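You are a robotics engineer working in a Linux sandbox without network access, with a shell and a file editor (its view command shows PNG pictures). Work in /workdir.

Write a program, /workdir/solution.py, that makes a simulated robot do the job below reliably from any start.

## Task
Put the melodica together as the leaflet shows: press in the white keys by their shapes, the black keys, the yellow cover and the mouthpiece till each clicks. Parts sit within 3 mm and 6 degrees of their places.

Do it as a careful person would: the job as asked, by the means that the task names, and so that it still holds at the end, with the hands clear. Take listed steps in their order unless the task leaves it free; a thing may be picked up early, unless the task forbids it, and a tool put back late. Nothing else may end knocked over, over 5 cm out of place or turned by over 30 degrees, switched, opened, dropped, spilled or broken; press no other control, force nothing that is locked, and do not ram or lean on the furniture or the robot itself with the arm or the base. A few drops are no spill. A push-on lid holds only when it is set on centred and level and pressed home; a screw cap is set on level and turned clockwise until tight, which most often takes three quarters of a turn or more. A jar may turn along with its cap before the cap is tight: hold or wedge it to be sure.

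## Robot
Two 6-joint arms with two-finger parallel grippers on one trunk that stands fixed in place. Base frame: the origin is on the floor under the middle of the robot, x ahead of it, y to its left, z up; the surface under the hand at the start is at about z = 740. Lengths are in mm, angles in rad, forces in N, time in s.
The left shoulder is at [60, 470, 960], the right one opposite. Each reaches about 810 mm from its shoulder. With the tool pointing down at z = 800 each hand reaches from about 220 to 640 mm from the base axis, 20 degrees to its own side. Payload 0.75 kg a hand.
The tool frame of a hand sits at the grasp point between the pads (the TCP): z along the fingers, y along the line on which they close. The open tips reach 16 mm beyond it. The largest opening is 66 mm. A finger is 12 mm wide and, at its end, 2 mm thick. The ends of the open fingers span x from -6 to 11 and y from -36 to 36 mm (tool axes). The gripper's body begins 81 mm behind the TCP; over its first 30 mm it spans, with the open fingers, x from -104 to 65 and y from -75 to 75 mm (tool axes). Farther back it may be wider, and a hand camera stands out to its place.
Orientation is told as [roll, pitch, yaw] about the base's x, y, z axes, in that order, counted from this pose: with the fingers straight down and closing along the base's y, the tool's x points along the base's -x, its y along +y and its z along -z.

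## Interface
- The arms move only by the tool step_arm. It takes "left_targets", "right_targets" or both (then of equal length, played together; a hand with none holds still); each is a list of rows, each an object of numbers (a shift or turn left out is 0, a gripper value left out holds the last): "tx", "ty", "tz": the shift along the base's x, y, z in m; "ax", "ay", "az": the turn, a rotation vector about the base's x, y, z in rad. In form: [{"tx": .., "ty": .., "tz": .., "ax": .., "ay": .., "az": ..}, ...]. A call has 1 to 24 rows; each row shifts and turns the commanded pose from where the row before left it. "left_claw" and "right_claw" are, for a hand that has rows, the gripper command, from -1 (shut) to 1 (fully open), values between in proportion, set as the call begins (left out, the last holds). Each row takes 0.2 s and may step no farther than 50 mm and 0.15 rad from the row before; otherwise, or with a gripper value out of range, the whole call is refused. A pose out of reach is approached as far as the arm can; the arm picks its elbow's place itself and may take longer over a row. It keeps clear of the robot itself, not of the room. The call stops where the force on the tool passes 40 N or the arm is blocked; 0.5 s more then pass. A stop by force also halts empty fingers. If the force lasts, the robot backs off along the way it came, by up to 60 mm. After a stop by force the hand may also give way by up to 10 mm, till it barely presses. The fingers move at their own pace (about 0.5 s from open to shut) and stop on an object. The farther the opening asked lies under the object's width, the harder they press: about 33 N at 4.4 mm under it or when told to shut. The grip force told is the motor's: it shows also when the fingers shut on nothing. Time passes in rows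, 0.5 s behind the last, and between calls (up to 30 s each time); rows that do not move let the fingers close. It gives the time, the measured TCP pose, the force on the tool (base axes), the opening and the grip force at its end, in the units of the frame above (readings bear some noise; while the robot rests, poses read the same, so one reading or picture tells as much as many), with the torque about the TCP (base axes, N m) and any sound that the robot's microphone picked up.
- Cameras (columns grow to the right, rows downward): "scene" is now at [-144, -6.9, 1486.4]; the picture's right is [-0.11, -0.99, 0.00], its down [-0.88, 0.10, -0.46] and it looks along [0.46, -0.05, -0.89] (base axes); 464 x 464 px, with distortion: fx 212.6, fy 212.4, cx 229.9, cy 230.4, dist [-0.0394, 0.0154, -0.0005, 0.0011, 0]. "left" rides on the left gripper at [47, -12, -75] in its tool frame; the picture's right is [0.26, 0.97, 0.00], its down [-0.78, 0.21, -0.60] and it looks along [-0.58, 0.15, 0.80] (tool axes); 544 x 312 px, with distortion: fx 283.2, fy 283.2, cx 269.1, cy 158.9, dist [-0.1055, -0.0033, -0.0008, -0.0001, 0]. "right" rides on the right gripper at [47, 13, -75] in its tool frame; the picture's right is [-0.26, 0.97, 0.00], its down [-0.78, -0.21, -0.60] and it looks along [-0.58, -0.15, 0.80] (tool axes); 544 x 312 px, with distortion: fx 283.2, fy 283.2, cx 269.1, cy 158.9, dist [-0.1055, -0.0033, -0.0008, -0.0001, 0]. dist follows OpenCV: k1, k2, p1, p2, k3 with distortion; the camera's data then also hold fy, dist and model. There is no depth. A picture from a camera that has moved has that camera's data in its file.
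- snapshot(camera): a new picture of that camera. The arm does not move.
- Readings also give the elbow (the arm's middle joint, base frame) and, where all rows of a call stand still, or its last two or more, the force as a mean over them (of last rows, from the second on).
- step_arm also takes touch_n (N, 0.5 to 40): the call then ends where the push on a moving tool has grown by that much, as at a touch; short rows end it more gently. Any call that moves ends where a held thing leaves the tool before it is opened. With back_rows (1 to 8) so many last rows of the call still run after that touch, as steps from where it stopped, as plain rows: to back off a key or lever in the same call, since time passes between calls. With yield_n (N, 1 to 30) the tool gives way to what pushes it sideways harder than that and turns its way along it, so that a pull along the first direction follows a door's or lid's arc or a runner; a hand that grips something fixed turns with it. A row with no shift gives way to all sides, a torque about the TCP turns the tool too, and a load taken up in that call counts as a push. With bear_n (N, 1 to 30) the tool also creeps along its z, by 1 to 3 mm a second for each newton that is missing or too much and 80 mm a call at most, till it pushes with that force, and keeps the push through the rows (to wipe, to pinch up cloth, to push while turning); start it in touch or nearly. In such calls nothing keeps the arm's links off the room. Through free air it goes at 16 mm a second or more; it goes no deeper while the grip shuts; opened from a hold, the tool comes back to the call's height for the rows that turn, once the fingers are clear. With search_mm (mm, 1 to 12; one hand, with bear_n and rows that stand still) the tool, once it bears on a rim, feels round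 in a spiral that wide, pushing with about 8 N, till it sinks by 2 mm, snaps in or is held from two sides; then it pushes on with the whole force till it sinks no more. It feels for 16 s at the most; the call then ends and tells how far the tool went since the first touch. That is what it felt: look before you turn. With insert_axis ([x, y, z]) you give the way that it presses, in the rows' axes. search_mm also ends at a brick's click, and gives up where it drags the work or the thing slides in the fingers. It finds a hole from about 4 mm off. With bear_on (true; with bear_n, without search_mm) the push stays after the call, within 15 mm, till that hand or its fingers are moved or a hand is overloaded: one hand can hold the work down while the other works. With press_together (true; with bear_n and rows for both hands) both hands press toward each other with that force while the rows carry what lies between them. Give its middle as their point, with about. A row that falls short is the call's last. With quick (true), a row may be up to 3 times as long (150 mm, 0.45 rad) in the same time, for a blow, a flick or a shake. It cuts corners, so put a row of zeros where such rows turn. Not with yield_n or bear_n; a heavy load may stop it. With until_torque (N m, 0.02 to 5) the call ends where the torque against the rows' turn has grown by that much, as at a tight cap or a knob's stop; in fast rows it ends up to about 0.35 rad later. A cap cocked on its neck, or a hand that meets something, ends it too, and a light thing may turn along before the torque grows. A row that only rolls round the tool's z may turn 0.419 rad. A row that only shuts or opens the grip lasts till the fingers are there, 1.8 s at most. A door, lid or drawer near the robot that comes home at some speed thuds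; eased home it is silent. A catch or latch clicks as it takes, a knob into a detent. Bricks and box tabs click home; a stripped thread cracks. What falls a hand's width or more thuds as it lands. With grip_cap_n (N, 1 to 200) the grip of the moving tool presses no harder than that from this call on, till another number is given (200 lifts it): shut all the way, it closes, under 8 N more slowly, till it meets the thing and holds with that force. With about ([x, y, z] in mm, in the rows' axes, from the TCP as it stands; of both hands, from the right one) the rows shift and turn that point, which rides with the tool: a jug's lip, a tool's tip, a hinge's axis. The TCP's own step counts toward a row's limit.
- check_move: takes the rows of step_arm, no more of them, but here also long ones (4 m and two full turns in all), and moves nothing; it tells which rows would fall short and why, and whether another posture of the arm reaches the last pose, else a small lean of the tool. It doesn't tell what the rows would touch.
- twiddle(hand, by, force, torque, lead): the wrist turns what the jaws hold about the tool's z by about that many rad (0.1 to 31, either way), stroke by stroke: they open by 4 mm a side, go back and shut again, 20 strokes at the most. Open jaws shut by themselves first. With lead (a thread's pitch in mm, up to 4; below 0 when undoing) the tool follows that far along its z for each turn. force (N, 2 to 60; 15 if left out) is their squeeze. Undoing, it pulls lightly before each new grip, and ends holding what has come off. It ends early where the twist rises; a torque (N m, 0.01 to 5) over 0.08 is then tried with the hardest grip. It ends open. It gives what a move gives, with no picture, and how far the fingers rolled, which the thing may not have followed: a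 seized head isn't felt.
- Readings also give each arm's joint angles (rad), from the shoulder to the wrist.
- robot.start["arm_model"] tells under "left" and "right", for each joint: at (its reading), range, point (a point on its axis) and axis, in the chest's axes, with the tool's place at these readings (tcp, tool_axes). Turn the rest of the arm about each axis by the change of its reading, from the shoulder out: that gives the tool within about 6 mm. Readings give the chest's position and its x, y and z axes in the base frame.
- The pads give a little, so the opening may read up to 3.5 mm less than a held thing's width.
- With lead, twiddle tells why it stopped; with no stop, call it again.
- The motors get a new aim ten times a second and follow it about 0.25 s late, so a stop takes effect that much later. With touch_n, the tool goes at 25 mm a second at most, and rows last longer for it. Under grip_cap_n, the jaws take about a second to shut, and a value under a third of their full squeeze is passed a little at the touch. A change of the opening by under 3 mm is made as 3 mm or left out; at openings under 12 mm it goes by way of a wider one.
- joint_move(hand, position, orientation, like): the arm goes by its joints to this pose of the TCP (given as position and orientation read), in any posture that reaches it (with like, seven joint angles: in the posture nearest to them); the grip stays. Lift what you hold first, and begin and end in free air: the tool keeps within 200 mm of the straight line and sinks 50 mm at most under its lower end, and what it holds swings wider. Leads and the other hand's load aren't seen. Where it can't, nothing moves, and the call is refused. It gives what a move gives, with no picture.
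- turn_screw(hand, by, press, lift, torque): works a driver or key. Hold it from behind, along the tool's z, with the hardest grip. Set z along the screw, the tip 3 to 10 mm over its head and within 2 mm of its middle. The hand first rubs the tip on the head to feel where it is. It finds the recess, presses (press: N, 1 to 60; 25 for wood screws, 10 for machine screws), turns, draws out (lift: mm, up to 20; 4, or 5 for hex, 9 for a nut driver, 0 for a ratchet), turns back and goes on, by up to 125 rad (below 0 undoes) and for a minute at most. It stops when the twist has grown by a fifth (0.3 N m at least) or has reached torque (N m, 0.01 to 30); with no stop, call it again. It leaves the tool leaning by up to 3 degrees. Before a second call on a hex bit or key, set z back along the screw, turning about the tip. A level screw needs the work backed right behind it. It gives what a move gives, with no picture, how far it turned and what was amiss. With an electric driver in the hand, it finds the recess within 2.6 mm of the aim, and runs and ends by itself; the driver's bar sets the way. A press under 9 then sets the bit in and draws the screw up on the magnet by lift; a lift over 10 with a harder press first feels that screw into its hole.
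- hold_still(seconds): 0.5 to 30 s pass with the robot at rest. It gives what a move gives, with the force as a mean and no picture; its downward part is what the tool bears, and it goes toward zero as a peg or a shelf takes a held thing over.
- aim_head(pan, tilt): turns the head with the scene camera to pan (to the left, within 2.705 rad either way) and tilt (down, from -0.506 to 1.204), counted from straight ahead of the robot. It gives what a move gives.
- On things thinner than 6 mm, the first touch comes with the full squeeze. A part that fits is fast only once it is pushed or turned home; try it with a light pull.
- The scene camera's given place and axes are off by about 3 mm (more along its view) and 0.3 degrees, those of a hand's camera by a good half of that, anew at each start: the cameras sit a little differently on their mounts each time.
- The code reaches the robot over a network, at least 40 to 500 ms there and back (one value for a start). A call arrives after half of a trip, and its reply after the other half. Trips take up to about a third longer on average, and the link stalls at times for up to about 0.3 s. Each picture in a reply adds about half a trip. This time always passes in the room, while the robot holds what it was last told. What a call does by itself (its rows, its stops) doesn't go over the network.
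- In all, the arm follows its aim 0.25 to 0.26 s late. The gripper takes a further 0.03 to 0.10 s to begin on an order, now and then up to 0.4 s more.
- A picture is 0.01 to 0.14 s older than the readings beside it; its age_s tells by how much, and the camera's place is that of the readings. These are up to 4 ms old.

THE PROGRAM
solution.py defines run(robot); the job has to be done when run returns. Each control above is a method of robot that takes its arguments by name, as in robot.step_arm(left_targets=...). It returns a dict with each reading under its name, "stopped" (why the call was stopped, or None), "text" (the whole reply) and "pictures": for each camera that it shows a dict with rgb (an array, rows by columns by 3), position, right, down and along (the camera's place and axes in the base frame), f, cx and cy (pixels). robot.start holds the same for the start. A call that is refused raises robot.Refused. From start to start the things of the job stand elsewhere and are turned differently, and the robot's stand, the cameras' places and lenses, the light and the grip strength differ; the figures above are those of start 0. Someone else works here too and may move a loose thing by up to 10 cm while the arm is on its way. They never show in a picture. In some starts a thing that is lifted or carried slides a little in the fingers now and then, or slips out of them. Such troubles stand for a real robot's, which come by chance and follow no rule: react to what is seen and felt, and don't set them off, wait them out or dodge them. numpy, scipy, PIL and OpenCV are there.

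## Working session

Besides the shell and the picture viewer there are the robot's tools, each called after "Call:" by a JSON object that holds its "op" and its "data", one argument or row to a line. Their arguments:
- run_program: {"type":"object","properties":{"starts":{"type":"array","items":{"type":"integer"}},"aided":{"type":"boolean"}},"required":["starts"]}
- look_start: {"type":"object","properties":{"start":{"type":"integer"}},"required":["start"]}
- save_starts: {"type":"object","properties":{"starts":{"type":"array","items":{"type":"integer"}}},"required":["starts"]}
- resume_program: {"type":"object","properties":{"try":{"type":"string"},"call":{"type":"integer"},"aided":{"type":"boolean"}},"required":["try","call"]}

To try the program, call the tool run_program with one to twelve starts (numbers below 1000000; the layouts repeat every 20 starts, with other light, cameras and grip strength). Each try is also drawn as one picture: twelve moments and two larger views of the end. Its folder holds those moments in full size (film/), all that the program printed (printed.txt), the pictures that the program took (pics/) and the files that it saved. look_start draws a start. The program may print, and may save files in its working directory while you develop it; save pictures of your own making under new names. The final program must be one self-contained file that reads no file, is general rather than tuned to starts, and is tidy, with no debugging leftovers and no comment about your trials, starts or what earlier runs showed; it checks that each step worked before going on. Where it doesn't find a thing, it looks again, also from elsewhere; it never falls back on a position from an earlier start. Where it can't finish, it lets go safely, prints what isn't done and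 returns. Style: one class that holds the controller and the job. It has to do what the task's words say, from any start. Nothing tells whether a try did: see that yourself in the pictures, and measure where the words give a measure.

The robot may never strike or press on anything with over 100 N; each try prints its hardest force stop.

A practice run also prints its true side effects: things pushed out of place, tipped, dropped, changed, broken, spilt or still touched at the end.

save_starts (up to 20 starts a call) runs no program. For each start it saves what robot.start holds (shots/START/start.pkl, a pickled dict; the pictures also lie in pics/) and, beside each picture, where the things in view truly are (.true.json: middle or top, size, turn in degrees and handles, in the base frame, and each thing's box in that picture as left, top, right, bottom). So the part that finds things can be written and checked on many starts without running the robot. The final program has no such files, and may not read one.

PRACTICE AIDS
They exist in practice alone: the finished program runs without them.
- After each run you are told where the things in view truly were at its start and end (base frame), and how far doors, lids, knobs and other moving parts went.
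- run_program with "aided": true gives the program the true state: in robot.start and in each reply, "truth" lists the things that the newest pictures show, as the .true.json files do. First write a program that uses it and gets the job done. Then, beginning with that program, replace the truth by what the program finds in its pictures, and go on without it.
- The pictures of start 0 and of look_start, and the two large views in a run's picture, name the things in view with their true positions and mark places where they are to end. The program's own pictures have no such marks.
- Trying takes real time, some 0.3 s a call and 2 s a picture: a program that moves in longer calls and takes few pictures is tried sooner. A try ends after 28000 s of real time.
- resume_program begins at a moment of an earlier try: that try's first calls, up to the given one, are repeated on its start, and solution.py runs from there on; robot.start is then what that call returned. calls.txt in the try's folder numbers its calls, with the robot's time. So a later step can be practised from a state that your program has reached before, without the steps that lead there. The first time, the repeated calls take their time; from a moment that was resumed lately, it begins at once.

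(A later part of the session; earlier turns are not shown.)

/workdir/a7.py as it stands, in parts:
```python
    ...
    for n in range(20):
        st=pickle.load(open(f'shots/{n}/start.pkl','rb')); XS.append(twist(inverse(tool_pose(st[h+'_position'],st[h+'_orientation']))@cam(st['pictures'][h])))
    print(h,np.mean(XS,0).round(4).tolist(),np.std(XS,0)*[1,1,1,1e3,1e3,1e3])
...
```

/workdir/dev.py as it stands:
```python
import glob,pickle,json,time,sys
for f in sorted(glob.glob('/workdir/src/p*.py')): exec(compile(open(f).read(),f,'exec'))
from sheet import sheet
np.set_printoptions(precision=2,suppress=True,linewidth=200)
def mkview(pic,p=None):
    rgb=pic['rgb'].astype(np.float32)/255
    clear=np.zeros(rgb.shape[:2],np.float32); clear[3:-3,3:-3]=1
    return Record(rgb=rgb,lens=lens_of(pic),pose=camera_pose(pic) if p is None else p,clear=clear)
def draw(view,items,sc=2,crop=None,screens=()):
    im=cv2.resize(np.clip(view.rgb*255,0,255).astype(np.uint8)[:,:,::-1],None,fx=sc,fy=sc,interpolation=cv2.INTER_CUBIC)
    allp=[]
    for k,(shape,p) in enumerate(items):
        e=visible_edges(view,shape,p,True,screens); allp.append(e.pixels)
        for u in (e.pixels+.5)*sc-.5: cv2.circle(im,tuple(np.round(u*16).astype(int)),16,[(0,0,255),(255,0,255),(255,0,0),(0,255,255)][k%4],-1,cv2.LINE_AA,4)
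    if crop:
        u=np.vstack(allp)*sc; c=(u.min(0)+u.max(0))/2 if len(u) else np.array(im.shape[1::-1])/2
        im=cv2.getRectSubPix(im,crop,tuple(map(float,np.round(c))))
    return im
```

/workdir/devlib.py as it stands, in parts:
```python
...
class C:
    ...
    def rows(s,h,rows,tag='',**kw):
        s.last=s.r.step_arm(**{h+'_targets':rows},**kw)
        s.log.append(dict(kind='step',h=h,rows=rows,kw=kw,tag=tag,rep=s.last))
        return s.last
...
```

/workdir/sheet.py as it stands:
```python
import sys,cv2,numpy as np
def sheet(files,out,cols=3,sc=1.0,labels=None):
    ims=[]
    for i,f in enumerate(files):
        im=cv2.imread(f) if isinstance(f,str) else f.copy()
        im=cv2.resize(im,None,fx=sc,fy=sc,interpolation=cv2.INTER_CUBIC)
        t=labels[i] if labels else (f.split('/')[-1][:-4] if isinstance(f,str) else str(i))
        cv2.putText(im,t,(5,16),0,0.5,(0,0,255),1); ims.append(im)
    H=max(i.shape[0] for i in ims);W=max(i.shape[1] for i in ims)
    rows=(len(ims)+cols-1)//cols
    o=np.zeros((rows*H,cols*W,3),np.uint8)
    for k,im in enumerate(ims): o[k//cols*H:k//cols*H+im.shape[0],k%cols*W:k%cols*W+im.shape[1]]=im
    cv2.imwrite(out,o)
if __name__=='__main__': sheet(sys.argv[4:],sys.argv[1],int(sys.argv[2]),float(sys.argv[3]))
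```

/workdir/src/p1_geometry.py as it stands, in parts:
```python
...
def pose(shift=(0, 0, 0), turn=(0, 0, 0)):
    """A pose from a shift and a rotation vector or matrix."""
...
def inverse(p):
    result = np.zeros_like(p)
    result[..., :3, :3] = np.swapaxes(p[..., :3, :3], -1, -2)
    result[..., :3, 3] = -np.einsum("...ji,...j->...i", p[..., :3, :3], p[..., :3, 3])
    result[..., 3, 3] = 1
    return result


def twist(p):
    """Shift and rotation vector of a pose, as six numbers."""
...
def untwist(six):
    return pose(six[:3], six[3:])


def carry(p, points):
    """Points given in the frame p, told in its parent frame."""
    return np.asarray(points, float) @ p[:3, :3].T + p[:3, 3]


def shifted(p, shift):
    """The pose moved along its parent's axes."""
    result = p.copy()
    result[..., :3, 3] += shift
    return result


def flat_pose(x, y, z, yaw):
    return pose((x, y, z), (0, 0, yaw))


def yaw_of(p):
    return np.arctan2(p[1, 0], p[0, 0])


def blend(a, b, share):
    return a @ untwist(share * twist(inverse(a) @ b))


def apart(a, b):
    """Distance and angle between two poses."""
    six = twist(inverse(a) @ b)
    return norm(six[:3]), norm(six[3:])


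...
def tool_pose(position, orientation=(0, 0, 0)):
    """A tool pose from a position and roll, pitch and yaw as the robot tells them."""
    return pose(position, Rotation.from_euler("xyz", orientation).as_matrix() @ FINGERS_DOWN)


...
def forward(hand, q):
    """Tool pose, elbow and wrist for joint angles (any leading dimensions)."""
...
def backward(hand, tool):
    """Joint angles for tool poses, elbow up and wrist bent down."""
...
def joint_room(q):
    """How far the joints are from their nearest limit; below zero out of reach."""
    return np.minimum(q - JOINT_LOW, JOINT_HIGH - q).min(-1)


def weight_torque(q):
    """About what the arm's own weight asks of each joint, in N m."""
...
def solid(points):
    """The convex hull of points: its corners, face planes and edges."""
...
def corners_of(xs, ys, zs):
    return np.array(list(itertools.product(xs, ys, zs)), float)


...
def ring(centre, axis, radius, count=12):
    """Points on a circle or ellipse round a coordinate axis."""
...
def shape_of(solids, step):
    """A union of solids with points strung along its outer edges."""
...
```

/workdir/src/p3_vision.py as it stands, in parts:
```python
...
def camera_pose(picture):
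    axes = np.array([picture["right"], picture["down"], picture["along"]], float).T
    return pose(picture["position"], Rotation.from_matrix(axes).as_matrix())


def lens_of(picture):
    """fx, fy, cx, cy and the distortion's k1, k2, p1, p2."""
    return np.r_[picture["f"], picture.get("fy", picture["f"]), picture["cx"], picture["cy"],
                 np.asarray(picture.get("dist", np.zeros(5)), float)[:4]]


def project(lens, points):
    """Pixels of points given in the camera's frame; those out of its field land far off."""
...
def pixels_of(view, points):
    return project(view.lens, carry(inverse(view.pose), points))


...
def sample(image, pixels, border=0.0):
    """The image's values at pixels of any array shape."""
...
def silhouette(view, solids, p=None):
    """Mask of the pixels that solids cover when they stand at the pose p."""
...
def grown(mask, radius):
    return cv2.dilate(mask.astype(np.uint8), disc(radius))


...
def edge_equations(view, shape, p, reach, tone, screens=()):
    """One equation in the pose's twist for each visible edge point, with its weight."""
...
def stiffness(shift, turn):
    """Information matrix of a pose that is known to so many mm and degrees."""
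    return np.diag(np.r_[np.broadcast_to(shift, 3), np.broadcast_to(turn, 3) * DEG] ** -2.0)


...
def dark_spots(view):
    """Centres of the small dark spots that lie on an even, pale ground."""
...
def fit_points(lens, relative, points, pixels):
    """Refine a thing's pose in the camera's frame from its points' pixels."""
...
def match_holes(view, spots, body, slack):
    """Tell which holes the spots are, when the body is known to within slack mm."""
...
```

View /workdir/v/a.jpg

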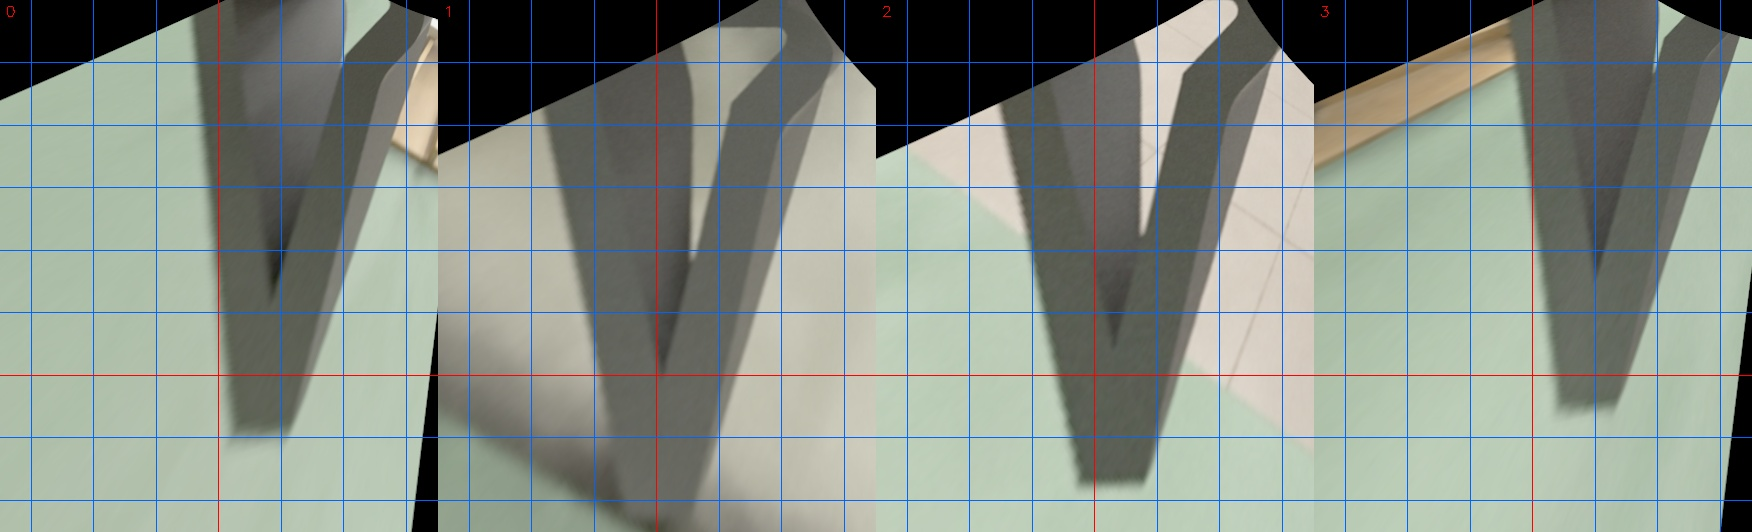

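```bash
cd /workdir; cat >> dev.py <<'E'
def fit_dims(make,dims,obs,groups,tone,reaches=(8,6,4,3,2,2,2),dsig=3.0,keep=None):
    """obs: list of (view,group,key,screens); groups: list of [pose,prior]; make(dims,key)->shape"""
    names=list(dims); x=np.array([dims[k] for k in names],float); x0=x.copy(); n=len(x); g0=[g[0].copy() for g in groups]
    for reach in reaches:
        cache={};A=[];b=[];w=[]
        for view,g,key in obs:
            if key not in cache:
                s=make(dict(zip(names,x)),key); D=[]
                for k in range(n):
                    y=x.copy();y[k]+=.002; s2=make(dict(zip(names,y)),key)
                    d,j=cKDTree(s2.points).query(s.points); D.append((s2.points[j]-s.points)/.002*(d<.02)[:,None])
                cache[key]=s,np.array(D),cKDTree(s.points)
            s,D,tr=cache[key]; e=edge_equations(view,s,groups[g][0],reach,tone)
            if not len(e.offset): continue
            j=tr.query(e.edges.points)[1]; r=np.zeros((len(j),n+6*len(groups)))
            r[:,:n]=np.einsum('knc,nc->nk',D[:,j],e.edges.slope); r[:,n+6*g:n+6*g+6]=e.rows
            A.append(r);b.append(e.offset);w.append(e.weight*(keep(e.edges.points) if keep else 1))
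        A=np.vstack(A);b=np.concatenate(b);w=np.concatenate(w)
        from scipy.linalg import block_diag
        P=block_diag(np.eye(n)/dsig**2,*[g[1] for g in groups]); dr=np.r_[x-x0,np.concatenate([twist(inverse(a)@g[0]) for a,g in zip(g0,groups)])]
        st=np.zeros(len(P))
        for sc in np.maximum(reach*np.array([.6,.4,.25,.2]),.4):
            t=w/(1+((b-A@st)/sc)**2)**2/max(sc,.6)**2; H=P+A.T@(A*t[:,None]); st=np.linalg.solve(H,A.T@(t*b)-P@dr)
        x+=st[:n]
        for k,g in enumerate(groups): g[0]=g[0]@untwist(st[n+6*k:n+6*k+6])
    r=(b-A@st)[w>.3]; sd=np.sqrt(np.diag(np.linalg.inv(H)))
    print('n',len(r),'mad',np.median(abs(r)).round(3),' '.join('%s=%.2f(%.2f)'%t for t in zip(names,x,sd)))
    return dict(zip(names,x))
E
cat > a9.py <<'E'
from dev import *
L=pickle.load(open('runs/005_start1/log.pkl','rb'))
F=[l for l in L if l['tag']=='fing']; G=[l for l in L if l['tag']=='grip']
XN={'left':untwist(np.array([46.37,-12.2,-74.92,-0.5433,-0.4183,1.2643])),'right':untwist(np.array([47.08,13.45,-75.86,-0.4476,-0.5815,1.7594]))}
def make(d,w):
    return shape_of([solid(np.vstack([corners_of((d['xa'],d['xb']),(s*(w/2+d['y0']),s*(w/2+d['t0'])),[d['zt']]),corners_of((d['xc'],d['xd']),(s*(w/2+d['g1']),s*(w/2+d['t1'])),[-38])])) for s in(1,-1)],2.5)
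dims=dict(xa=-2,xb=8,y0=0,t0=2,zt=15,xc=-11,xd=23,g1=3,t1=16)
cal={'left':([-0.64,-0.03,0.1,2.56,1.17,2.05],[-1.19,1.9,2.13,-0.3,-0.27,0.02],[9.9,0.48,-0.23,0.13,-0.05,-0.09]),'right':([-0.46,-0.09,0.15,0.93,-0.78,-1.92],[1.21,-1.81,-3.27,0,-0.24,-0.02],[3.54,-1.76,-0.16,-0.08,-0.05,0.07])}
U=np.array([1,1,1,DEG,DEG,DEG])
def true(h,T): return untwist(cal[h][2]*U)@forward(h,backward(h,T)+np.array(cal[h][0])*DEG)[0]
obs=[];groups=[]
for h in HANDS:
    groups.append([inverse(untwist(cal[h][1]*U)@XN[h]),stiffness(1.5,.2)])
    for l in F:
        if l['h']==h and l['rep'][h+'_width']>5: obs.append((mkview(l['pic'],np.eye(4)),len(groups)-1,round(l['rep'][h+'_width'])))
for i in (1,3,4,5,6,7,8,9,10,11,12,13,14):
    l=G[i]; v=mkview(l['pic'],np.eye(4))
    cam=true('left',camera_pose(l['pic'])@inverse(XN['left']))@untwist(cal['left'][1]*U)@XN['left']
    v.clear*=1-grown(F[6]['pic']['rgb'].max(2)<85,4)
    groups.append([inverse(cam)@true('right',tool_pose(l['rep']['right_position'],l['rep']['right_orientation'])),stiffness(1,.3)])
    obs.append((v,len(groups)-1,round(l['rep']['right_width'])))
g0=[g[0].copy() for g in groups]
keep=lambda P:P[:,2]>-30
d=fit_dims(make,dims,obs,groups,'dark',(12,10,8,6,4,3,2,2),keep=keep)
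print(np.array([twist(inverse(a)@g[0])/U for a,g in zip(g0,groups)]))
sheet([draw(obs[i][0],[(make(d,obs[i][2]),groups[obs[i][1]][0])],2,(600,440)) for i in(0,3,7,15,17,19,21,22,14)],'v/a.jpg',3,1)
# silhouettes rectified in tool planes
ims=[]
for i,ax in((14,0),(15,0),(12,1),(10,1)):
    v=obs[i][0]; v.pose=inverse(groups[obs[i][1]][0])
    A,Z=np.meshgrid(np.arange(-120,100,.5),np.arange(-260,30,.5)); P=np.stack([A*(ax==0),A*(ax==1),Z],-1)
    im=(sample(v.rgb,pixels_of(v,P))**.5*255).astype(np.uint8)[:,:,::-1].copy()
    for x in range(-120,100,20): cv2.line(im,(int((x+120)/.5),0),(int((x+120)/.5),999),(0,0,255) if x%100==0 else (255,100,0))
    for z in range(-260,21,20): cv2.line(im,(0,int((z+260)/.5)),(999,int((z+260)/.5)),(0,0,255) if z%100==0 else (255,100,0))
    ims.append(im); print(v.pose[:3,3])
sheet(ims,'v/b.jpg',4,1)
E
python3 a9.py
```

```text
n 1774 mad 0.117 xa=-1.60(0.34) xb=7.92(0.33) y0=0.10(0.03) t0=1.56(0.10) zt=14.55(0.29) xc=-20.74(0.36) xd=18.18(0.35) g1=5.30(0.06) t1=24.97(0.19)
[[ 0.28  0.06  1.22 -0.02 -0.13  0.26]
 [ 0.46  0.13  0.87 -0.01 -0.12 -0.09]
 [ 0.12  0.42  0.13  0.12  0.05  0.32]
 [-0.36  0.47  0.28 -0.08  0.02 -0.43]
 [-0.55 -0.19  0.24 -0.03 -0.02  0.  ]
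 [-0.09 -0.53  0.18 -0.09 -0.01  0.31]
 [ 0.08 -0.21  0.69 -0.04  0.05 -0.05]
 [-0.04 -0.21  0.65 -0.11  0.09 -0.02]
 [-0.27 -0.35 -0.07 -0.08  0.01  0.35]
 [-0.73 -0.3  -0.07  0.05  0.03 -0.02]
 [-0.58  0.88 -0.09 -0.06  0.05 -0.62]
 [ 0.05  0.28  0.74  0.1   0.13  0.05]
 [ 0.16  0.19 -0.12  0.13  0.07  0.33]
 [ 0.94  0.32 -0.24 -0.06  0.    0.  ]
 [-0.64  0.16 -2.53 -0.05  0.05 -0.04]]
[  12.49 -337.27  -86.13]
[  12.26 -235.99  -40.48]
[-332.46  -11.64  -93.86]
[227.55 245.88 -90.61]
```

View /workdir/v/a.jpg

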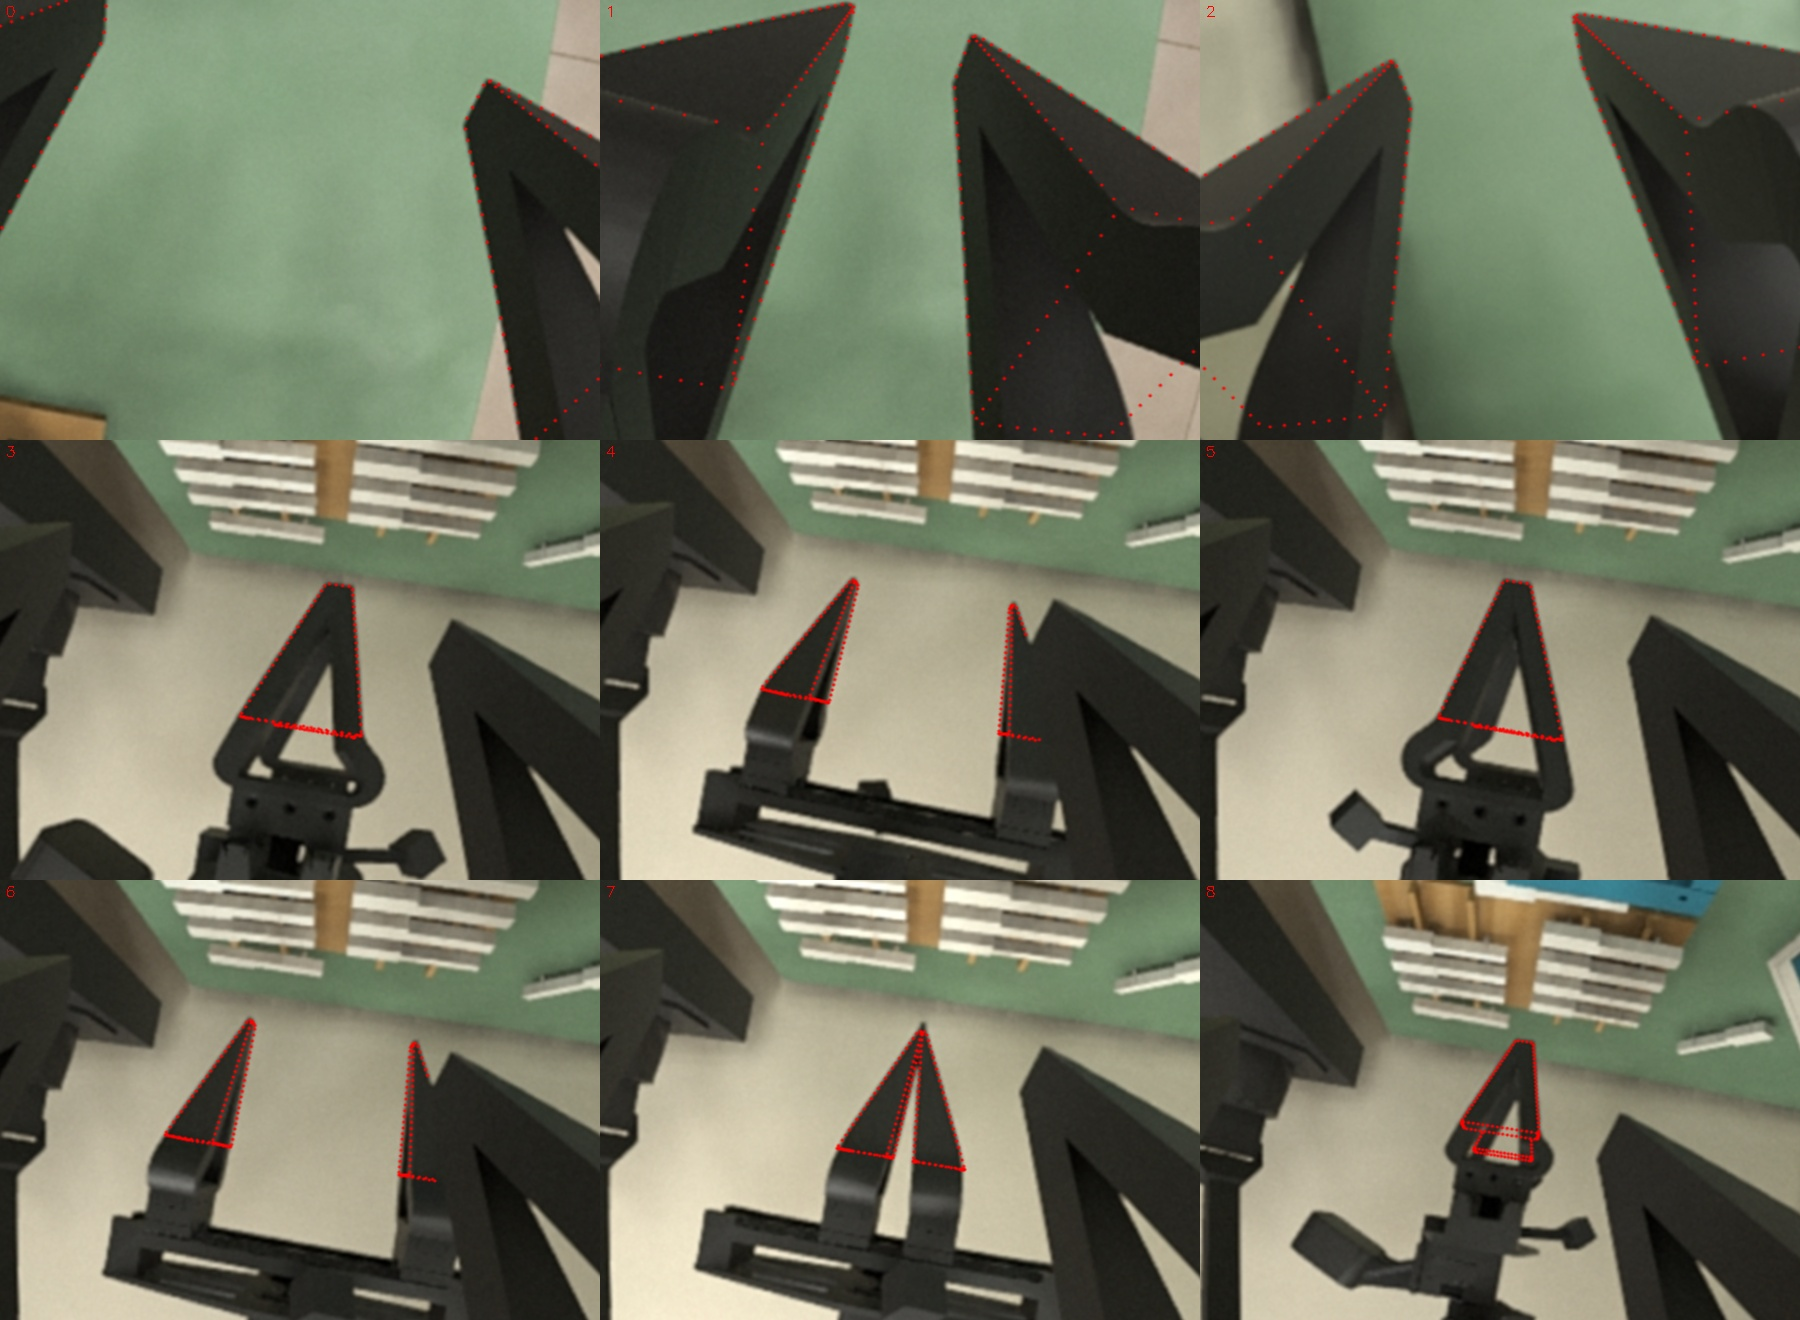

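View /workdir/v/b.jpg

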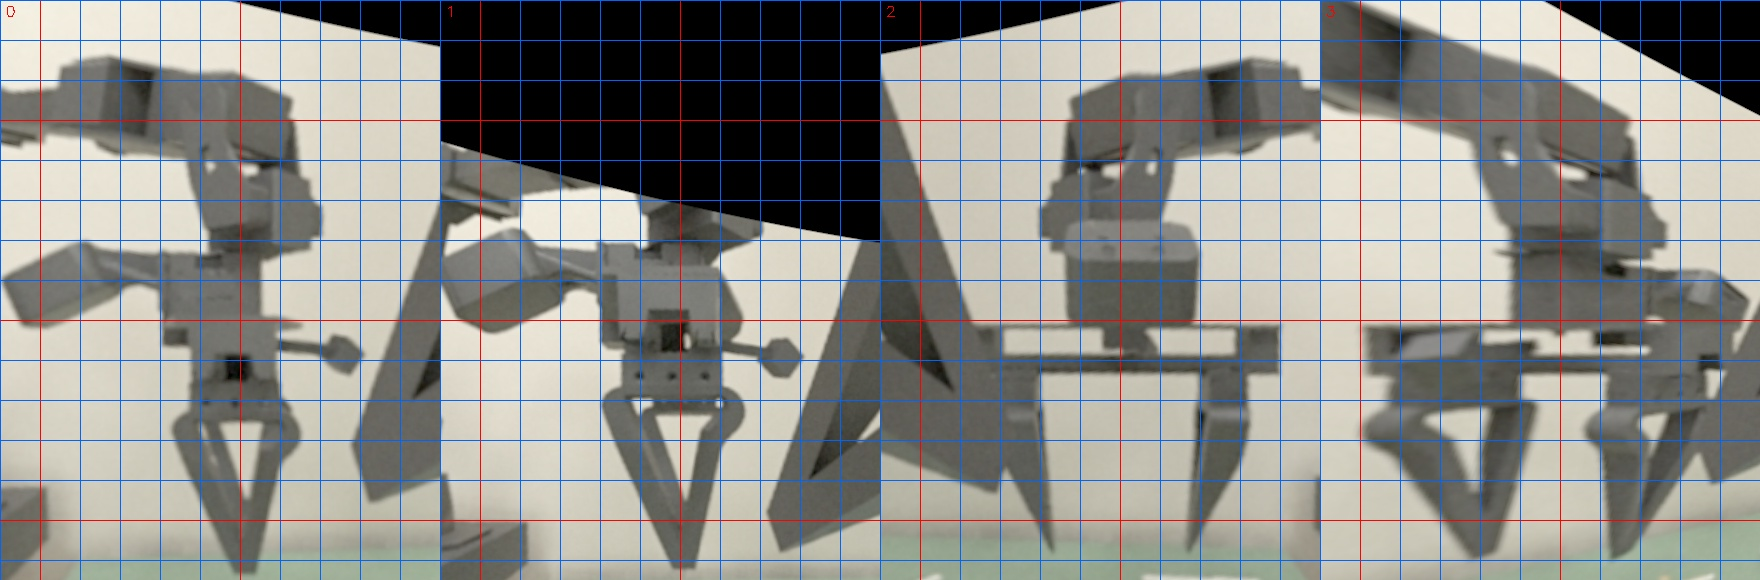

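```bash
cd /workdir; cat > src/p2_models.py <<'E'


# ---------------------------------------------------------------- the gripper

TIP = np.array([3.45, 0.0, 15.4])
FULL_OPENING = 66.0


def finger_blades(opening):
    half = opening / 2
    return [solid(np.vstack([corners_of((-1.3, 8.2), s * (half + np.array([0.1, 1.56])), [15.4]),
                             corners_of((-20.4, 18.5), s * (half + np.array([5.3, 25.0])), [-37.15])]))
            for s in (1, -1)]


def finger_solids(opening):
    half = opening / 2
    knuckle = [(-20.4, -37), (18.5, -37), (25.5, -45), (27.5, -51), (24, -58), (17, -74), (-21, -74), (-28, -55)]
    return finger_blades(opening) + [
        solid([(x, s * (half + y), z) for x, z in knuckle for y in (5.3, 26.5)]) for s in (1, -1)]


def palm_solids(hand):
    camera_y = -13 * SIDE[hand]
    housing = [(-121, -121), (-108, -95), (-98, -95), (-58, -113), (-38, -116), (-38, -136), (-78, -141)]
    return [box((-22, 18), (-77, 77), (-99, -72)),
            solid(np.vstack([corners_of((-41, 33), (-25, 25), (-102, -88)),
                             corners_of((-22, 18), (-77, 77), (-99, -88))])),
            box((17, 63), (camera_y - 12, camera_y + 12), (-95, -71)),
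            box((-41, 16), (-26, 26), (-136, -98)),
            solid([(x, y, z) for x, z in housing for y in (-26, 26)]),
            solid(np.vstack([ring((0, 0, z), 2, 45, 8) for z in (-228, -130)]))]


# ---------------------------------------------------------------- the melodica

PITCH = 21.5
PLATE_Z = 24.5
WHITE_ORDER = ("L", "M", "R", "L", "M", "M", "R", "L", "M", "R")
TAIL_X = {"L": -2.75, "M": 0.0, "R": 2.75}
WHITE_X = PITCH * (np.arange(10) - 4.5)
BLACK_X = PITCH * np.array([-4.0, -3, -1, 0, 1, 3, 4])
WHITE_PEG_Y, BLACK_PEG_Y = (-38.0, 34.0), (-1.0, 45.2)
HOLES = np.array([(x, WHITE_PEG_Y[0], PLATE_Z) for x in WHITE_X]
                 + [(x + TAIL_X[kind], WHITE_PEG_Y[1], PLATE_Z) for x, kind in zip(WHITE_X, WHITE_ORDER)]
                 + [(x, y, PLATE_Z) for y in BLACK_PEG_Y for x in BLACK_X])
E
cat > src/p5_controller.py <<'E'


# ---------------------------------------------------------------- the robot's own errors

# Shift and turn of the arm's foot, joint offsets, and the joints' give per N m.
ERROR_SPREAD = np.r_[5, 5, 0.7, np.array([0.4, 0.4, 0.1, 0.8, 0.7, 0.5, 2.5, 2.5, 2.5]) * DEG,
                     np.array([0.001, 0.03, 0.05, 0.2, 0.2, 0.001]) * DEG]
# Offset of the command, sag per N m, dead band, dead band per N m, and a local remainder.
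DRIVE_MEAN = np.r_[np.zeros(6), np.array([0, -0.3, -4, 0, 0, 0, 3, 8, 6, 2, 3, 2.7, 0, 0.9, 0, 0, 0, 0]) / 1000,
                   np.zeros(6)]
DRIVE_SPREAD = np.r_[[4.0] * 3, [0.012] * 3,
                     np.array([0.01, 1, 3, 5, 5, 0.01, 1.5, 4, 3, 1, 1.5, 1, 0.01, 0.5, 0.5, 0.01, 0.01, 0.01]) / 1000,
                     [0.0015] * 6]


def true_tool(hand, errors, q):
    """Where the tool really is when the motors read q."""
    return untwist(errors[:6]) @ forward(hand, q + errors[6:12] + errors[12:] * weight_torque(q))[0]


def motor_angles(hand, errors, tool):
    """What the motors read when the tool really is at these poses."""
    q = backward(hand, inverse(untwist(errors[:6])) @ tool) - errors[6:12]
    return q - errors[12:] * weight_torque(q)


def step_between(a, b):
    """Shift and turn, in the base's axes, that lead from one pose to another."""
    return np.r_[b[:3, 3] - a[:3, 3], twist(b @ inverse(a))[3:]]


def jacobian(hand, q):
    tools = forward(hand, q + 1e-5 * np.vstack([np.zeros(6), np.eye(6)]))[0]
    return np.array([step_between(tools[0], tool) for tool in tools[1:]]).T / 1e-5


def drive_terms(q, way):
    """Rows that turn the drive model into each joint's lead of command over reading."""
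    load = weight_torque(q)
    return np.hstack([np.diag(load), np.diag(way), np.diag(way * np.abs(load)), np.eye(6)])


def solve_least_squares(residual, start, spread, rounds=6):
    """Gauss-Newton with soft outlier weights, and a prior of the given spread about the start."""
    x = np.zeros(len(start))
    for done in range(rounds):
        now = residual(start + x * spread)
        slopes = np.array([residual(start + (x + 1e-3 * axis) * spread) - now
                           for axis in np.eye(len(x))]).T / 1e-3
        weight = 1 / (1 + (now / 3) ** 2) if done > 1 else np.ones(len(now))
        x -= np.linalg.solve(slopes.T @ (slopes * weight[:, None]) + np.eye(len(x)),
                             slopes.T @ (weight * now) + x)
    return start + x * spread


class Assembler:
    """Drives both arms and puts the melodica together."""

    def __init__(self, robot):
        self.robot = robot
        self.reading = robot.start
        self.table = 740.0
        self.arms = {}
        for hand in HANDS:
            picture = robot.start["pictures"][hand]
            tool = self.read_tool(hand)
            mount = inverse(tool) @ camera_pose(picture)
            q = backward(hand, tool)
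            self.arms[hand] = Record(
                q=q, way=np.zeros(6), errors=np.zeros(len(ERROR_SPREAD)),
                command=forward(hand, q + drive_terms(q, np.zeros(6)) @ DRIVE_MEAN[6:])[0],
                drive=DRIVE_MEAN.copy(), drive_cover=np.diag(DRIVE_SPREAD ** 2),
                told_mount=mount, mount=mount, lens=lens_of(picture), gain=np.full(3, 1 / 255),
                held=None)
        self.body = None

    # ------------------------------------------------------------ readings

    def read_tool(self, hand):
        return tool_pose(self.reading[hand + "_position"], self.reading[hand + "_orientation"])

    def tool(self, hand):
        return true_tool(hand, self.arms[hand].errors, self.arms[hand].q)

    def joints_for(self, hand, tool):
        return motor_angles(hand, self.arms[hand].errors, tool)

    def opening(self, hand):
        return self.reading[hand + "_width"]

    def look(self, hand):
        """A picture from a hand's camera, with the fingers masked and the camera's true pose."""
        arm = self.arms[hand]
        picture = self.robot.snapshot(camera=hand)["pictures"][hand]
        arm.q = backward(hand, camera_pose(picture) @ inverse(arm.told_mount))
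        view = Record(rgb=(picture["rgb"] * arm.gain).astype(np.float32), lens=arm.lens,
                      tool=self.tool(hand), q=arm.q, hand=hand, opening=self.opening(hand))
        view.pose = view.tool @ arm.mount
        view.clear = np.zeros(view.rgb.shape[:2], np.float32)
        view.clear[2:-2, 2:-2] = 1 - grown(silhouette(view, finger_solids(view.opening), view.tool), 3)[2:-2, 2:-2]
        return view

    # ------------------------------------------------------------ driving

    def send(self, commands, **options):
        """Take the hands' commanded poses through these poses, one a row."""
        rows = {}
        for hand, poses in commands.items():
            steps = [step_between(a, b) for a, b in zip([self.arms[hand].command, *poses], poses)]
            rows[hand + "_targets"] = [
                dict(zip(("tx", "ty", "tz", "ax", "ay", "az"), map(float, step / [1e3, 1e3, 1e3, 1, 1, 1])))
                for step in steps]
        self.reading = self.robot.step_arm(**rows, **options)
        for hand, poses in commands.items():
            arm = self.arms[hand]
            arm.command, arm.q = poses[-1], backward(hand, self.read_tool(hand))
            if self.reading["stopped"] or "bear_n" in options:
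                self.forget_command(hand)
        return not self.reading["stopped"]

    def forget_command(self, hand):
        """The robot has moved the commanded pose by itself: start again from the reading."""
        arm = self.arms[hand]
        arm.way = np.zeros(6)
        arm.command = self.command_for(hand, arm.q, arm.way)
        arm.drive_cover[:6, :6] += np.diag(DRIVE_SPREAD[:6] ** 2)

    def command_for(self, hand, q, way):
        """The commanded pose that brings joints, moving this way, to rest at q."""
        return forward(hand, q + drive_terms(q, way) @ self.arms[hand].drive[6:])[0]

    def learn_drive(self, hand, way, travel):
        """Kalman update of sag and friction from the joints that have just slid to rest."""
        arm = self.arms[hand]
        keep = np.r_[np.ones(24), [np.exp(-travel / 0.3)] * 6]
        arm.drive *= keep
        arm.drive_cover = arm.drive_cover * np.outer(keep, keep) + np.diag(DRIVE_SPREAD ** 2 * (1.0002 - keep ** 2))
        slid = np.abs(way) > 0.99
        rows = np.hstack([np.linalg.inv(jacobian(hand, arm.q)), drive_terms(arm.q, way)])[slid]
        surprise = (backward(hand, arm.command) - arm.q)[slid] - rows @ arm.drive
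        spread = rows @ arm.drive_cover @ rows.T + np.diag(np.array([1.5, 2, 3, 3, 3, 3])[slid] ** 2) / 1e6
        gain = arm.drive_cover @ rows.T @ np.linalg.inv(spread)
        limit = 3 * np.sqrt(np.diag(spread))
        arm.drive += gain @ np.clip(surprise, -limit, limit)
        arm.drive_cover -= gain @ rows @ arm.drive_cover
        arm.command = pose(arm.command[:3, 3] - arm.drive[:3],
                           pose(turn=-arm.drive[3:6])[:3, :3] @ arm.command[:3, :3])
        arm.drive[:6] = 0

    def follow(self, paths, rest=1, free=True, **options):
        """Move the joints through paths, one point a row, making up for sag and friction."""
        count = max(len(path) for path in paths.values()) + rest
        commands, starts, runs = {}, {}, {}
        for hand, path in paths.items():
            arm = self.arms[hand]
            starts[hand], runs[hand], commands[hand] = arm.q, np.zeros(6), []
            for before, q in zip([arm.q, *path], path):
                runs[hand] = np.where(runs[hand] * (q - before) >= 0, runs[hand], 0) + q - before
                arm.way = np.clip(runs[hand] / 0.0015, -1, 1)
                commands[hand].append(self.command_for(hand, q, arm.way))
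            commands[hand] += commands[hand][-1:] * (count - len(path))
        commands = self.within_row_limits(commands, 2.9 if options.get("quick") else 1.0)
        count = len(next(iter(commands.values())))
        for rows in np.array_split(np.arange(count), (count + 23) // 24):
            if not self.send({hand: [poses[i] for i in rows] for hand, poses in commands.items()}, **options):
                return False
        if free:
            for hand in paths:
                moved = np.abs(self.arms[hand].q - starts[hand])
                self.learn_drive(hand, np.sign(runs[hand]) * (np.minimum(moved, np.abs(runs[hand])) > 0.002),
                                 norm(moved))
        return True

    def within_row_limits(self, commands, scale):
        """The same commands, with rows that are too long cut up."""
        result = {hand: [self.arms[hand].command] for hand in commands}
        for poses in zip(*commands.values()):
            gaps = [apart(result[hand][-1], p) for hand, p in zip(commands, poses)]
            pieces = int(max(max(shift / 49, turn / 0.147) for shift, turn in gaps) / scale) + 1
            for hand, p in zip(commands, poses):
                last = result[hand][-1]
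                result[hand] += [blend(last, p, (k + 1) / pieces) for k in range(pieces)]
        return {hand: poses[1:] for hand, poses in result.items()}

    def line(self, hand, goal, pace):
        """Joint path that takes the tool straight to a pose, pace mm a row."""
        start = self.tool(hand)
        shift, turn = apart(start, goal)
        count = int(max(shift, 300 * turn) / pace) + 1
        return self.joints_for(hand, np.array([blend(start, goal, (k + 1) / count) for k in range(count)]))

    def straight(self, hand, goal, pace=12.0, **options):
        return self.follow({hand: self.line(hand, goal, pace)}, **options)

    def timed(self, hand, corners, speed):
        """Rows along a polyline of joint angles, eased in and out."""
        fine = np.vstack([corners[:1]] + [np.linspace(a, b, 21)[1:] for a, b in zip(corners, corners[1:])])
        tools = forward(hand, fine)[0]
        gaps = np.array([apart(a, b) for a, b in zip(tools, tools[1:])])
        effort = np.maximum((gaps / [45, 0.14]).max(1), np.abs(np.diff(fine, axis=0)).max(1) / 0.16)
        done = np.r_[0, np.cumsum(effort + 1e-9)] / speed
        count = int(done[-1]) + 3
        pace = np.minimum(np.minimum(np.arange(1, count + 1) / 2, np.arange(count, 0, -1) ** 2 / 7), 1)
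        marks = np.cumsum(pace) / pace.sum() * done[-1]
        return np.array([np.interp(marks, done, column) for column in fine.T]).T

    def grip(self, hand, opening, rows=2, **options):
        claw = float(np.clip(2 * opening / FULL_OPENING - 1, -1, 1))
        return self.send({hand: [self.arms[hand].command] * rows}, **{hand + "_claw": claw}, **options)

    # ------------------------------------------------------------ calibration

    def looking_at(self, hand, target, distance, turns):
        """Tool poses, of the given rotations, that have the target in the camera's middle."""
        tools = np.tile(np.eye(4), (len(turns), 1, 1))
        tools[:, :3, :3] = turns
        aim = carry(self.arms[hand].mount, np.multiply.outer(distance, [0, -0.12, 1]))
        tools[:, :3, 3] = target - np.einsum("nij,nj->ni", turns, np.broadcast_to(aim, (len(turns), 3)))
        return tools

    def fit_mount(self, hand, views):
        """Where the camera sits on the hand, from the outline of its own fingers."""
        arm = self.arms[hand]
        fingers = inverse(arm.told_mount)
        prior = stiffness(2.5, 0.4)
        shapes = [shape_of(finger_blades(view.opening), 2.5) for view in views]
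        for reach in (22, 16, 10, 6, 3, 2, 2):
            information, pull = prior.copy(), -prior @ twist(arm.told_mount @ fingers)
            for view, shape in zip(views, shapes):
                bare = Record(rgb=view.rgb, lens=arm.lens, pose=np.eye(4), clear=np.ones_like(view.clear))
                found = edge_equations(bare, shape, fingers, reach, "dark")
                trust = found.weight * (found.edges.points[:, 2] > -28) / len(views) * 8 \
                    / (1 + (found.offset / (0.4 * reach)) ** 2) ** 2
                information += found.rows.T @ (found.rows * trust[:, None])
                pull += found.rows.T @ (trust * found.offset)
            fingers = fingers @ untwist(np.linalg.solve(information, pull))
        arm.mount = inverse(fingers)

    def fit_lens(self, hand, matches):
        """Focal length and centre of a hand's camera, from its pictures of the holes."""
        arm = self.arms[hand]

        def residual(change):
            lens = arm.lens + np.r_[change[0], change, np.zeros(4)]
            gaps = []
            for match in matches:
                match.relative, match.information = fit_points(lens, match.relative, match.points, match.pixels)
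                gaps.append((project(lens, carry(match.relative, match.points)) - match.pixels).ravel())
            return np.concatenate(gaps) / 0.2

        change = solve_least_squares(residual, np.zeros(3), np.full(3, 1.5), 3)
        residual(change)
        arm.lens = arm.lens + np.r_[change[0], change, np.zeros(4)]

    def fit_arms(self, matches):
        """Both arms' errors and the body's pose, from how the cameras saw the hole plate."""
        size = len(ERROR_SPREAD)
        whiten = {hand: [np.linalg.cholesky(np.linalg.inv(
            0.04 * np.linalg.inv(match.information) + np.linalg.inv(stiffness(0.2, 0.05)))).T
            for match in matches[hand]] for hand in HANDS}

        def residual(x):
            body, gaps = flat_pose(*x[-4:]), []
            for k, hand in enumerate(HANDS):
                errors, nudge = np.split(x[k * (size + 6):(k + 1) * (size + 6)], [size])
                cameras = true_tool(hand, errors, np.array([match.q for match in matches[hand]])) \
                    @ untwist(nudge) @ self.arms[hand].mount
                gaps += [w @ twist(inverse(camera @ match.relative) @ body)
                         for w, camera, match in zip(whiten[hand], cameras, matches[hand])]
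            return np.concatenate(gaps)

        spread = np.r_[np.tile(np.r_[ERROR_SPREAD, [0.4] * 3, [0.15 * DEG] * 3], 2), 10, 10, 0.5, 0.1]
        start = np.r_[np.zeros(len(spread) - 4), self.body[:3, 3], yaw_of(self.body)]
        x = solve_least_squares(residual, start, spread)
        for k, hand in enumerate(HANDS):
            arm = self.arms[hand]
            arm.errors, nudge = np.split(x[k * (size + 6):(k + 1) * (size + 6)], [size])
            arm.fingers = untwist(nudge)
            arm.mount = untwist(nudge) @ arm.mount
        self.body = flat_pose(*x[-4:])
        self.table = x[-2]
        return np.sqrt(np.mean(residual(x) ** 2))
E
cat > exp1.py <<'E'
from dev import *
class X(Assembler):
    log=[]
    def jm(s,h,T,speed=1.0,**kw):
        q=s.joints_for(h,T)
        if joint_room(q)<0: print('OUT',h,T[:3,3],q); return False
        t=s.reading['time_s']
        ok=s.follow({h:s.timed(h,[s.arms[h].q,q],speed)},**(dict(quick=True) if speed>1 else {}),**kw)
        s.trace.append('jm %s %s err %s dq %s t%.1f'%(h,s.reading['stopped'],step_between(T,s.tool(h))*[1,1,1,57,57,57],(s.arms[h].q-q)*1000,s.reading['time_s']-t))
        return ok
    trace=[]
    def home(s,h): s.jm(h,tool_pose((330,430*SIDE[h],940)),2)
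    def calib(s):
        b=[t for t in s.robot.start['truth'] if 'body' in t['name']][0]
        s.body=flat_pose(*b['centre'][:2],740,b['yaw']*DEG)
        s.home('left'); rng=np.random.default_rng(0); M={}
        for h in('right','left'):
            n=3000; turns=Rotation.from_euler('xyz',rng.uniform(-1,1,(n,3))*[.8,.8,3.14]).as_matrix()@FINGERS_DOWN
            T=s.looking_at(h,s.body[:3,3]+[0,0,25],rng.uniform(150,330,n),turns); q=s.joints_for(h,T)
            cam=T@s.arms[h].mount; pts=np.vstack([o.corners for o in palm_solids(h)+finger_solids(66)])
            W=np.einsum('nij,pj->npi',T[:,:3,:3],pts)+T[:,None,:3,3]
            ok=(joint_room(q)>.1)&(cam[:,2,2]<-.72)&(W[...,2].min(1)>850)&(W[...,0].max(1)<s.body[0,3]+110)
            T,q=T[ok],q[ok]; ch=[int(np.argmin(norm(q-s.arms[h].q,axis=1)))]; w=np.array([3,2,1.5,1,1,.6])
            while len(ch)<9: ch.append(int(np.argmax(norm((q[:,None]-q[ch])*w,axis=2).min(1))))
            ch.sort(key=lambda i:q[i,5]*SIDE[h]); M[h]=[];V=[]
            for k,i in enumerate(ch):
                s.jm(h,T[i],2); v=s.look(h); m=match_holes(v,dark_spots(v),s.body,60); V.append(v)
                if m: m.q=v.q; M[h].append(m)
                else: print('no match')
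            s.grip(h,25,3); V.append(s.look(h)); V.append(V[-1]); V.append(V[-1]); s.grip(h,66)
            s.fit_lens(h,M[h]); s.fit_mount(h,V); s.home(h)
        print('rms',s.fit_arms(M),s.body[:3,3],yaw_of(s.body)/DEG)
        U=[1,1,1,57.3,57.3,57.3]
        for h in HANDS:
            a=s.arms[h]; print(h,a.lens[:4],a.errors[:3],a.errors[3:]/DEG,'mount',twist(a.mount@inverse(a.told_mount))*U,'nudge',twist(a.fingers)*U)
    def orbit(s,h,tag,c,dist,n,zmin=800,elev=-.3,seed=0):
        rng=np.random.default_rng(seed); N=4000
        turns=Rotation.from_euler('xyz',rng.uniform(-1,1,(N,3))*[.5,.8,3.14]).as_matrix()@FINGERS_DOWN
        T=s.looking_at(h,np.array(c,float),np.full(N,float(dist)),turns); q=s.joints_for(h,T)
        cam=T@s.arms[h].mount; pts=np.vstack([o.corners for o in palm_solids(h)+finger_solids(66)])
        W=np.einsum('nij,pj->npi',T[:,:3,:3],pts)+T[:,None,:3,3]
        bad=(W[...,2]<zmin)|((W[...,0]<200)&(W[...,2]<860))|((W[...,0]>600)&(abs(W[...,1])<240))|(W[...,1]<-590)
        ok=(joint_room(q)>.1)&(cam[:,2,2]<elev)&~bad.any(1)
        T,q,d=T[ok],q[ok],cam[ok,:3,2]; ch=[int(np.argmin(d[:,2]))]
        while len(ch)<n: ch.append(int(np.argmax(norm(d[:,None]-d[ch],axis=2).min(1))))
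        ch.sort(key=lambda i:q[i,5])
        for i in ch:
            up=lambda T:s.joints_for(h,shifted(T,[0,0,70]))
            s.follow({h:s.timed(h,[s.arms[h].q,up(s.tool(h)),up(T[i]),q[i]],2)},quick=True)
            s.trace.append('orb %s %s'%(s.reading['stopped'],step_between(T[i],s.tool(h))*[1,1,1,57,57,57]))
            s.keep(s.look(h),tag)
        s.straight(h,shifted(s.tool(h),[0,0,80]),30)
    def keep(s,v,tag):
        w=Record(**vars(v)); w.tag=tag; w.rgb=v.rgb.astype(np.float16); w.clear=v.clear.astype(np.uint8); s.log.append(w)
    def save(s):
        pickle.dump(dict(views=s.log,arms=s.arms,body=s.body),open('log.pkl','wb')); open('trace.txt','w').write('\n'.join(s.trace))
def load(run):
    d=pickle.load(open(f'/workdir/runs/{run}/log.pkl','rb'))
    for v in d['views']: v.rgb=v.rgb.astype(np.float32); v.clear=v.clear.astype(np.float32)
    return d
E
cat > solution.py <<'E'
import sys; sys.path.insert(0,'/workdir')
from exp1 import *
def run(robot):
    s=X(robot)
    try:
        s.calib()
        s.keep(mkview(robot.snapshot(camera='scene')['pictures']['scene']),'scene')
        s.orbit('right','white',(348,-310,765),170,5)
        s.orbit('right','w1',(373,-497,755),135,4,775)
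        s.orbit('right','w2',(505,-489,755),135,4,780)
        s.orbit('right','rack',(420,-330,750),300,3)
        s.orbit('right','body',(430,-65,760),230,5)
        s.orbit('right','cover',(270,0,760),210,5)
        s.orbit('right','coverend',(265,-120,755),130,4,775,-.1)
        s.home('right')
        s.orbit('left','b1',(288,209,745),120,5,770)
        s.orbit('left','b2',(531,143,745),120,4,780)
        s.orbit('left','mouth',(360,182,760),125,6,780,-.1)
        s.orbit('left','brack',(575,345,750),220,4)
        s.orbit('left','end',(440,70,760),150,4,790,-.1)
        s.orbit('left','leaf',(640,0,830),400,3)
        s.home('left')
        for h in HANDS: print(s.arms[h].drive[6:].reshape(4,6)*1000)
    finally: s.save()
E
```

```text
(no output)
```

Call:
{"op": "run_program", "data": {
  "starts": [0],
  "aided": true
}}

```text
start 0: the program crashed; ended at 177 s after 114 calls; force stops 1, the hardest at 174 N; side effects: none; picture: runs/006_start0/film.png
truly, at the start (base frame, mm): melodica body middle [430.0, -65.0, 758.0], turned -94.0 degrees; white melodica key middle [348.0, -378.0, 758.0], turned -90.0 degrees; white melodica key middle [348.0, -243.0, 758.0], turned -90.0 degrees; white melodica key middle [488.0, -333.0, 758.0], turned -90.0 degrees; white melodica key middle [373.0, -497.0, 750.0], turned 67.0 degrees; white melodica key middle [348.0, -288.0, 758.0], turned -90.0 degrees; white melodica key middle [488.0, -378.0, 758.0], turned -90.0 degrees; white melodica key middle [488.0, -243.0, 758.0], turned -90.0 degrees; white melodica key middle [348.0, -333.0, 758.0], turned -90.0 degrees; white melodica key middle [505.0, -489.0, 753.0], turned 12.0 degrees; white melodica key middle [488.0, -288.0, 758.0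], turned -90.0 degrees; black melodica key middle [612.0, 443.0, 748.0], turned 76.0 degrees; black melodica key middle [567.0, 380.0, 762.0], turned -58.0 degrees; black melodica key middle [288.0, 209.0, 745.0], turned 2.0 degrees; black melodica key middle [531.0, 143.0, 745.0], turned 113.0 degrees; black melodica key middle [703.0, 405.0, 749.0], turned 40.0 degrees
truly, at the end (base frame, mm): melodica body middle [430.0, -65.0, 758.0], turned -94.0 degrees; white melodica key middle [348.0, -378.0, 758.0], turned -90.0 degrees; white melodica key middle [348.0, -243.0, 758.0], turned -90.0 degrees; white melodica key middle [488.0, -333.0, 758.0], turned -90.0 degrees; white melodica key middle [373.0, -497.0, 750.0], turned 67.0 degrees; white melodica key middle [348.0, -288.0, 758.0], turned -90.0 degrees; white melodica key middle [488.0, -378.0, 758.0], turned -90.0 degrees; white melodica key middle [488.0, -243.0, 758.0], turned -90.0 degrees; white melodica key middle [348.0, -333.0, 758.0], turned -90.0 degrees; white melodica key middle [505.0, -489.0, 753.0], turned 12.0 degrees; white melodica key middle [488.0, -288.0, 758.0], turned -90.0 degrees; black melodica key middle [612.0, 443.0, 748.0], turned 76.0 degrees; black melodica key middle [567.0, 380.0, 762.0], turned -58.0 degrees; black melodica key middle [288.0, 209.0, 745.0], turned 2.0 degrees; black melodica key middle [531.0, 143.0, 745.0], turned 113.0 degrees; black melodica key middle [703.0, 405.0, 749.0], turned 40.0 degrees
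rms 1.9367789576041685 [424.66 -63.71 740.39] -94.1306670840635
left [283.07 283.07 268.51 157.97] [ 0.17 -2.   -0.26] [-0.03 -0.06 -0.01 -0.85  0.09 -0.1   2.76 -0.21  1.16  0.    0.   -0.01 -0.06  0.02  0.  ] mount [ 0.54 -1.21 -0.28  0.21  0.11 -0.39] nudge [-0.16  0.15  0.71  0.1  -0.14  0.  ]
right [283.42 283.42 268.11 158.44] [ 1.17  1.68 -0.5 ] [-0.05 -0.14  0.01  0.64  0.32 -0.46 -1.95 -0.05 -0.54  0.    0.01  0.01  0.04  0.03  0.  ] mount [ 1.11  0.1  -0.43  0.11 -0.02 -0.08] nudge [ 0.06  0.23  0.41 -0.2  -0.11 -0.  ]
Traceback (most recent call last):
  File "solution.py", line 16, in run
    s.orbit('left','b1',(288,209,745),120,5,770)
    ~~~~~~~^^^^^^^^^^^^^^^^^^^^^^^^^^^^^^^^^^^^^
  File "/workdir/exp1.py", line 44, in orbit
    T,q,d=T[ok],q[ok],cam[ok,:3,2]; ch=[int(np.argmin(d[:,2]))]
                                            ~~~~~~~~~^^^^^^^^
ValueError: attempt to get argmin of an empty sequence
```

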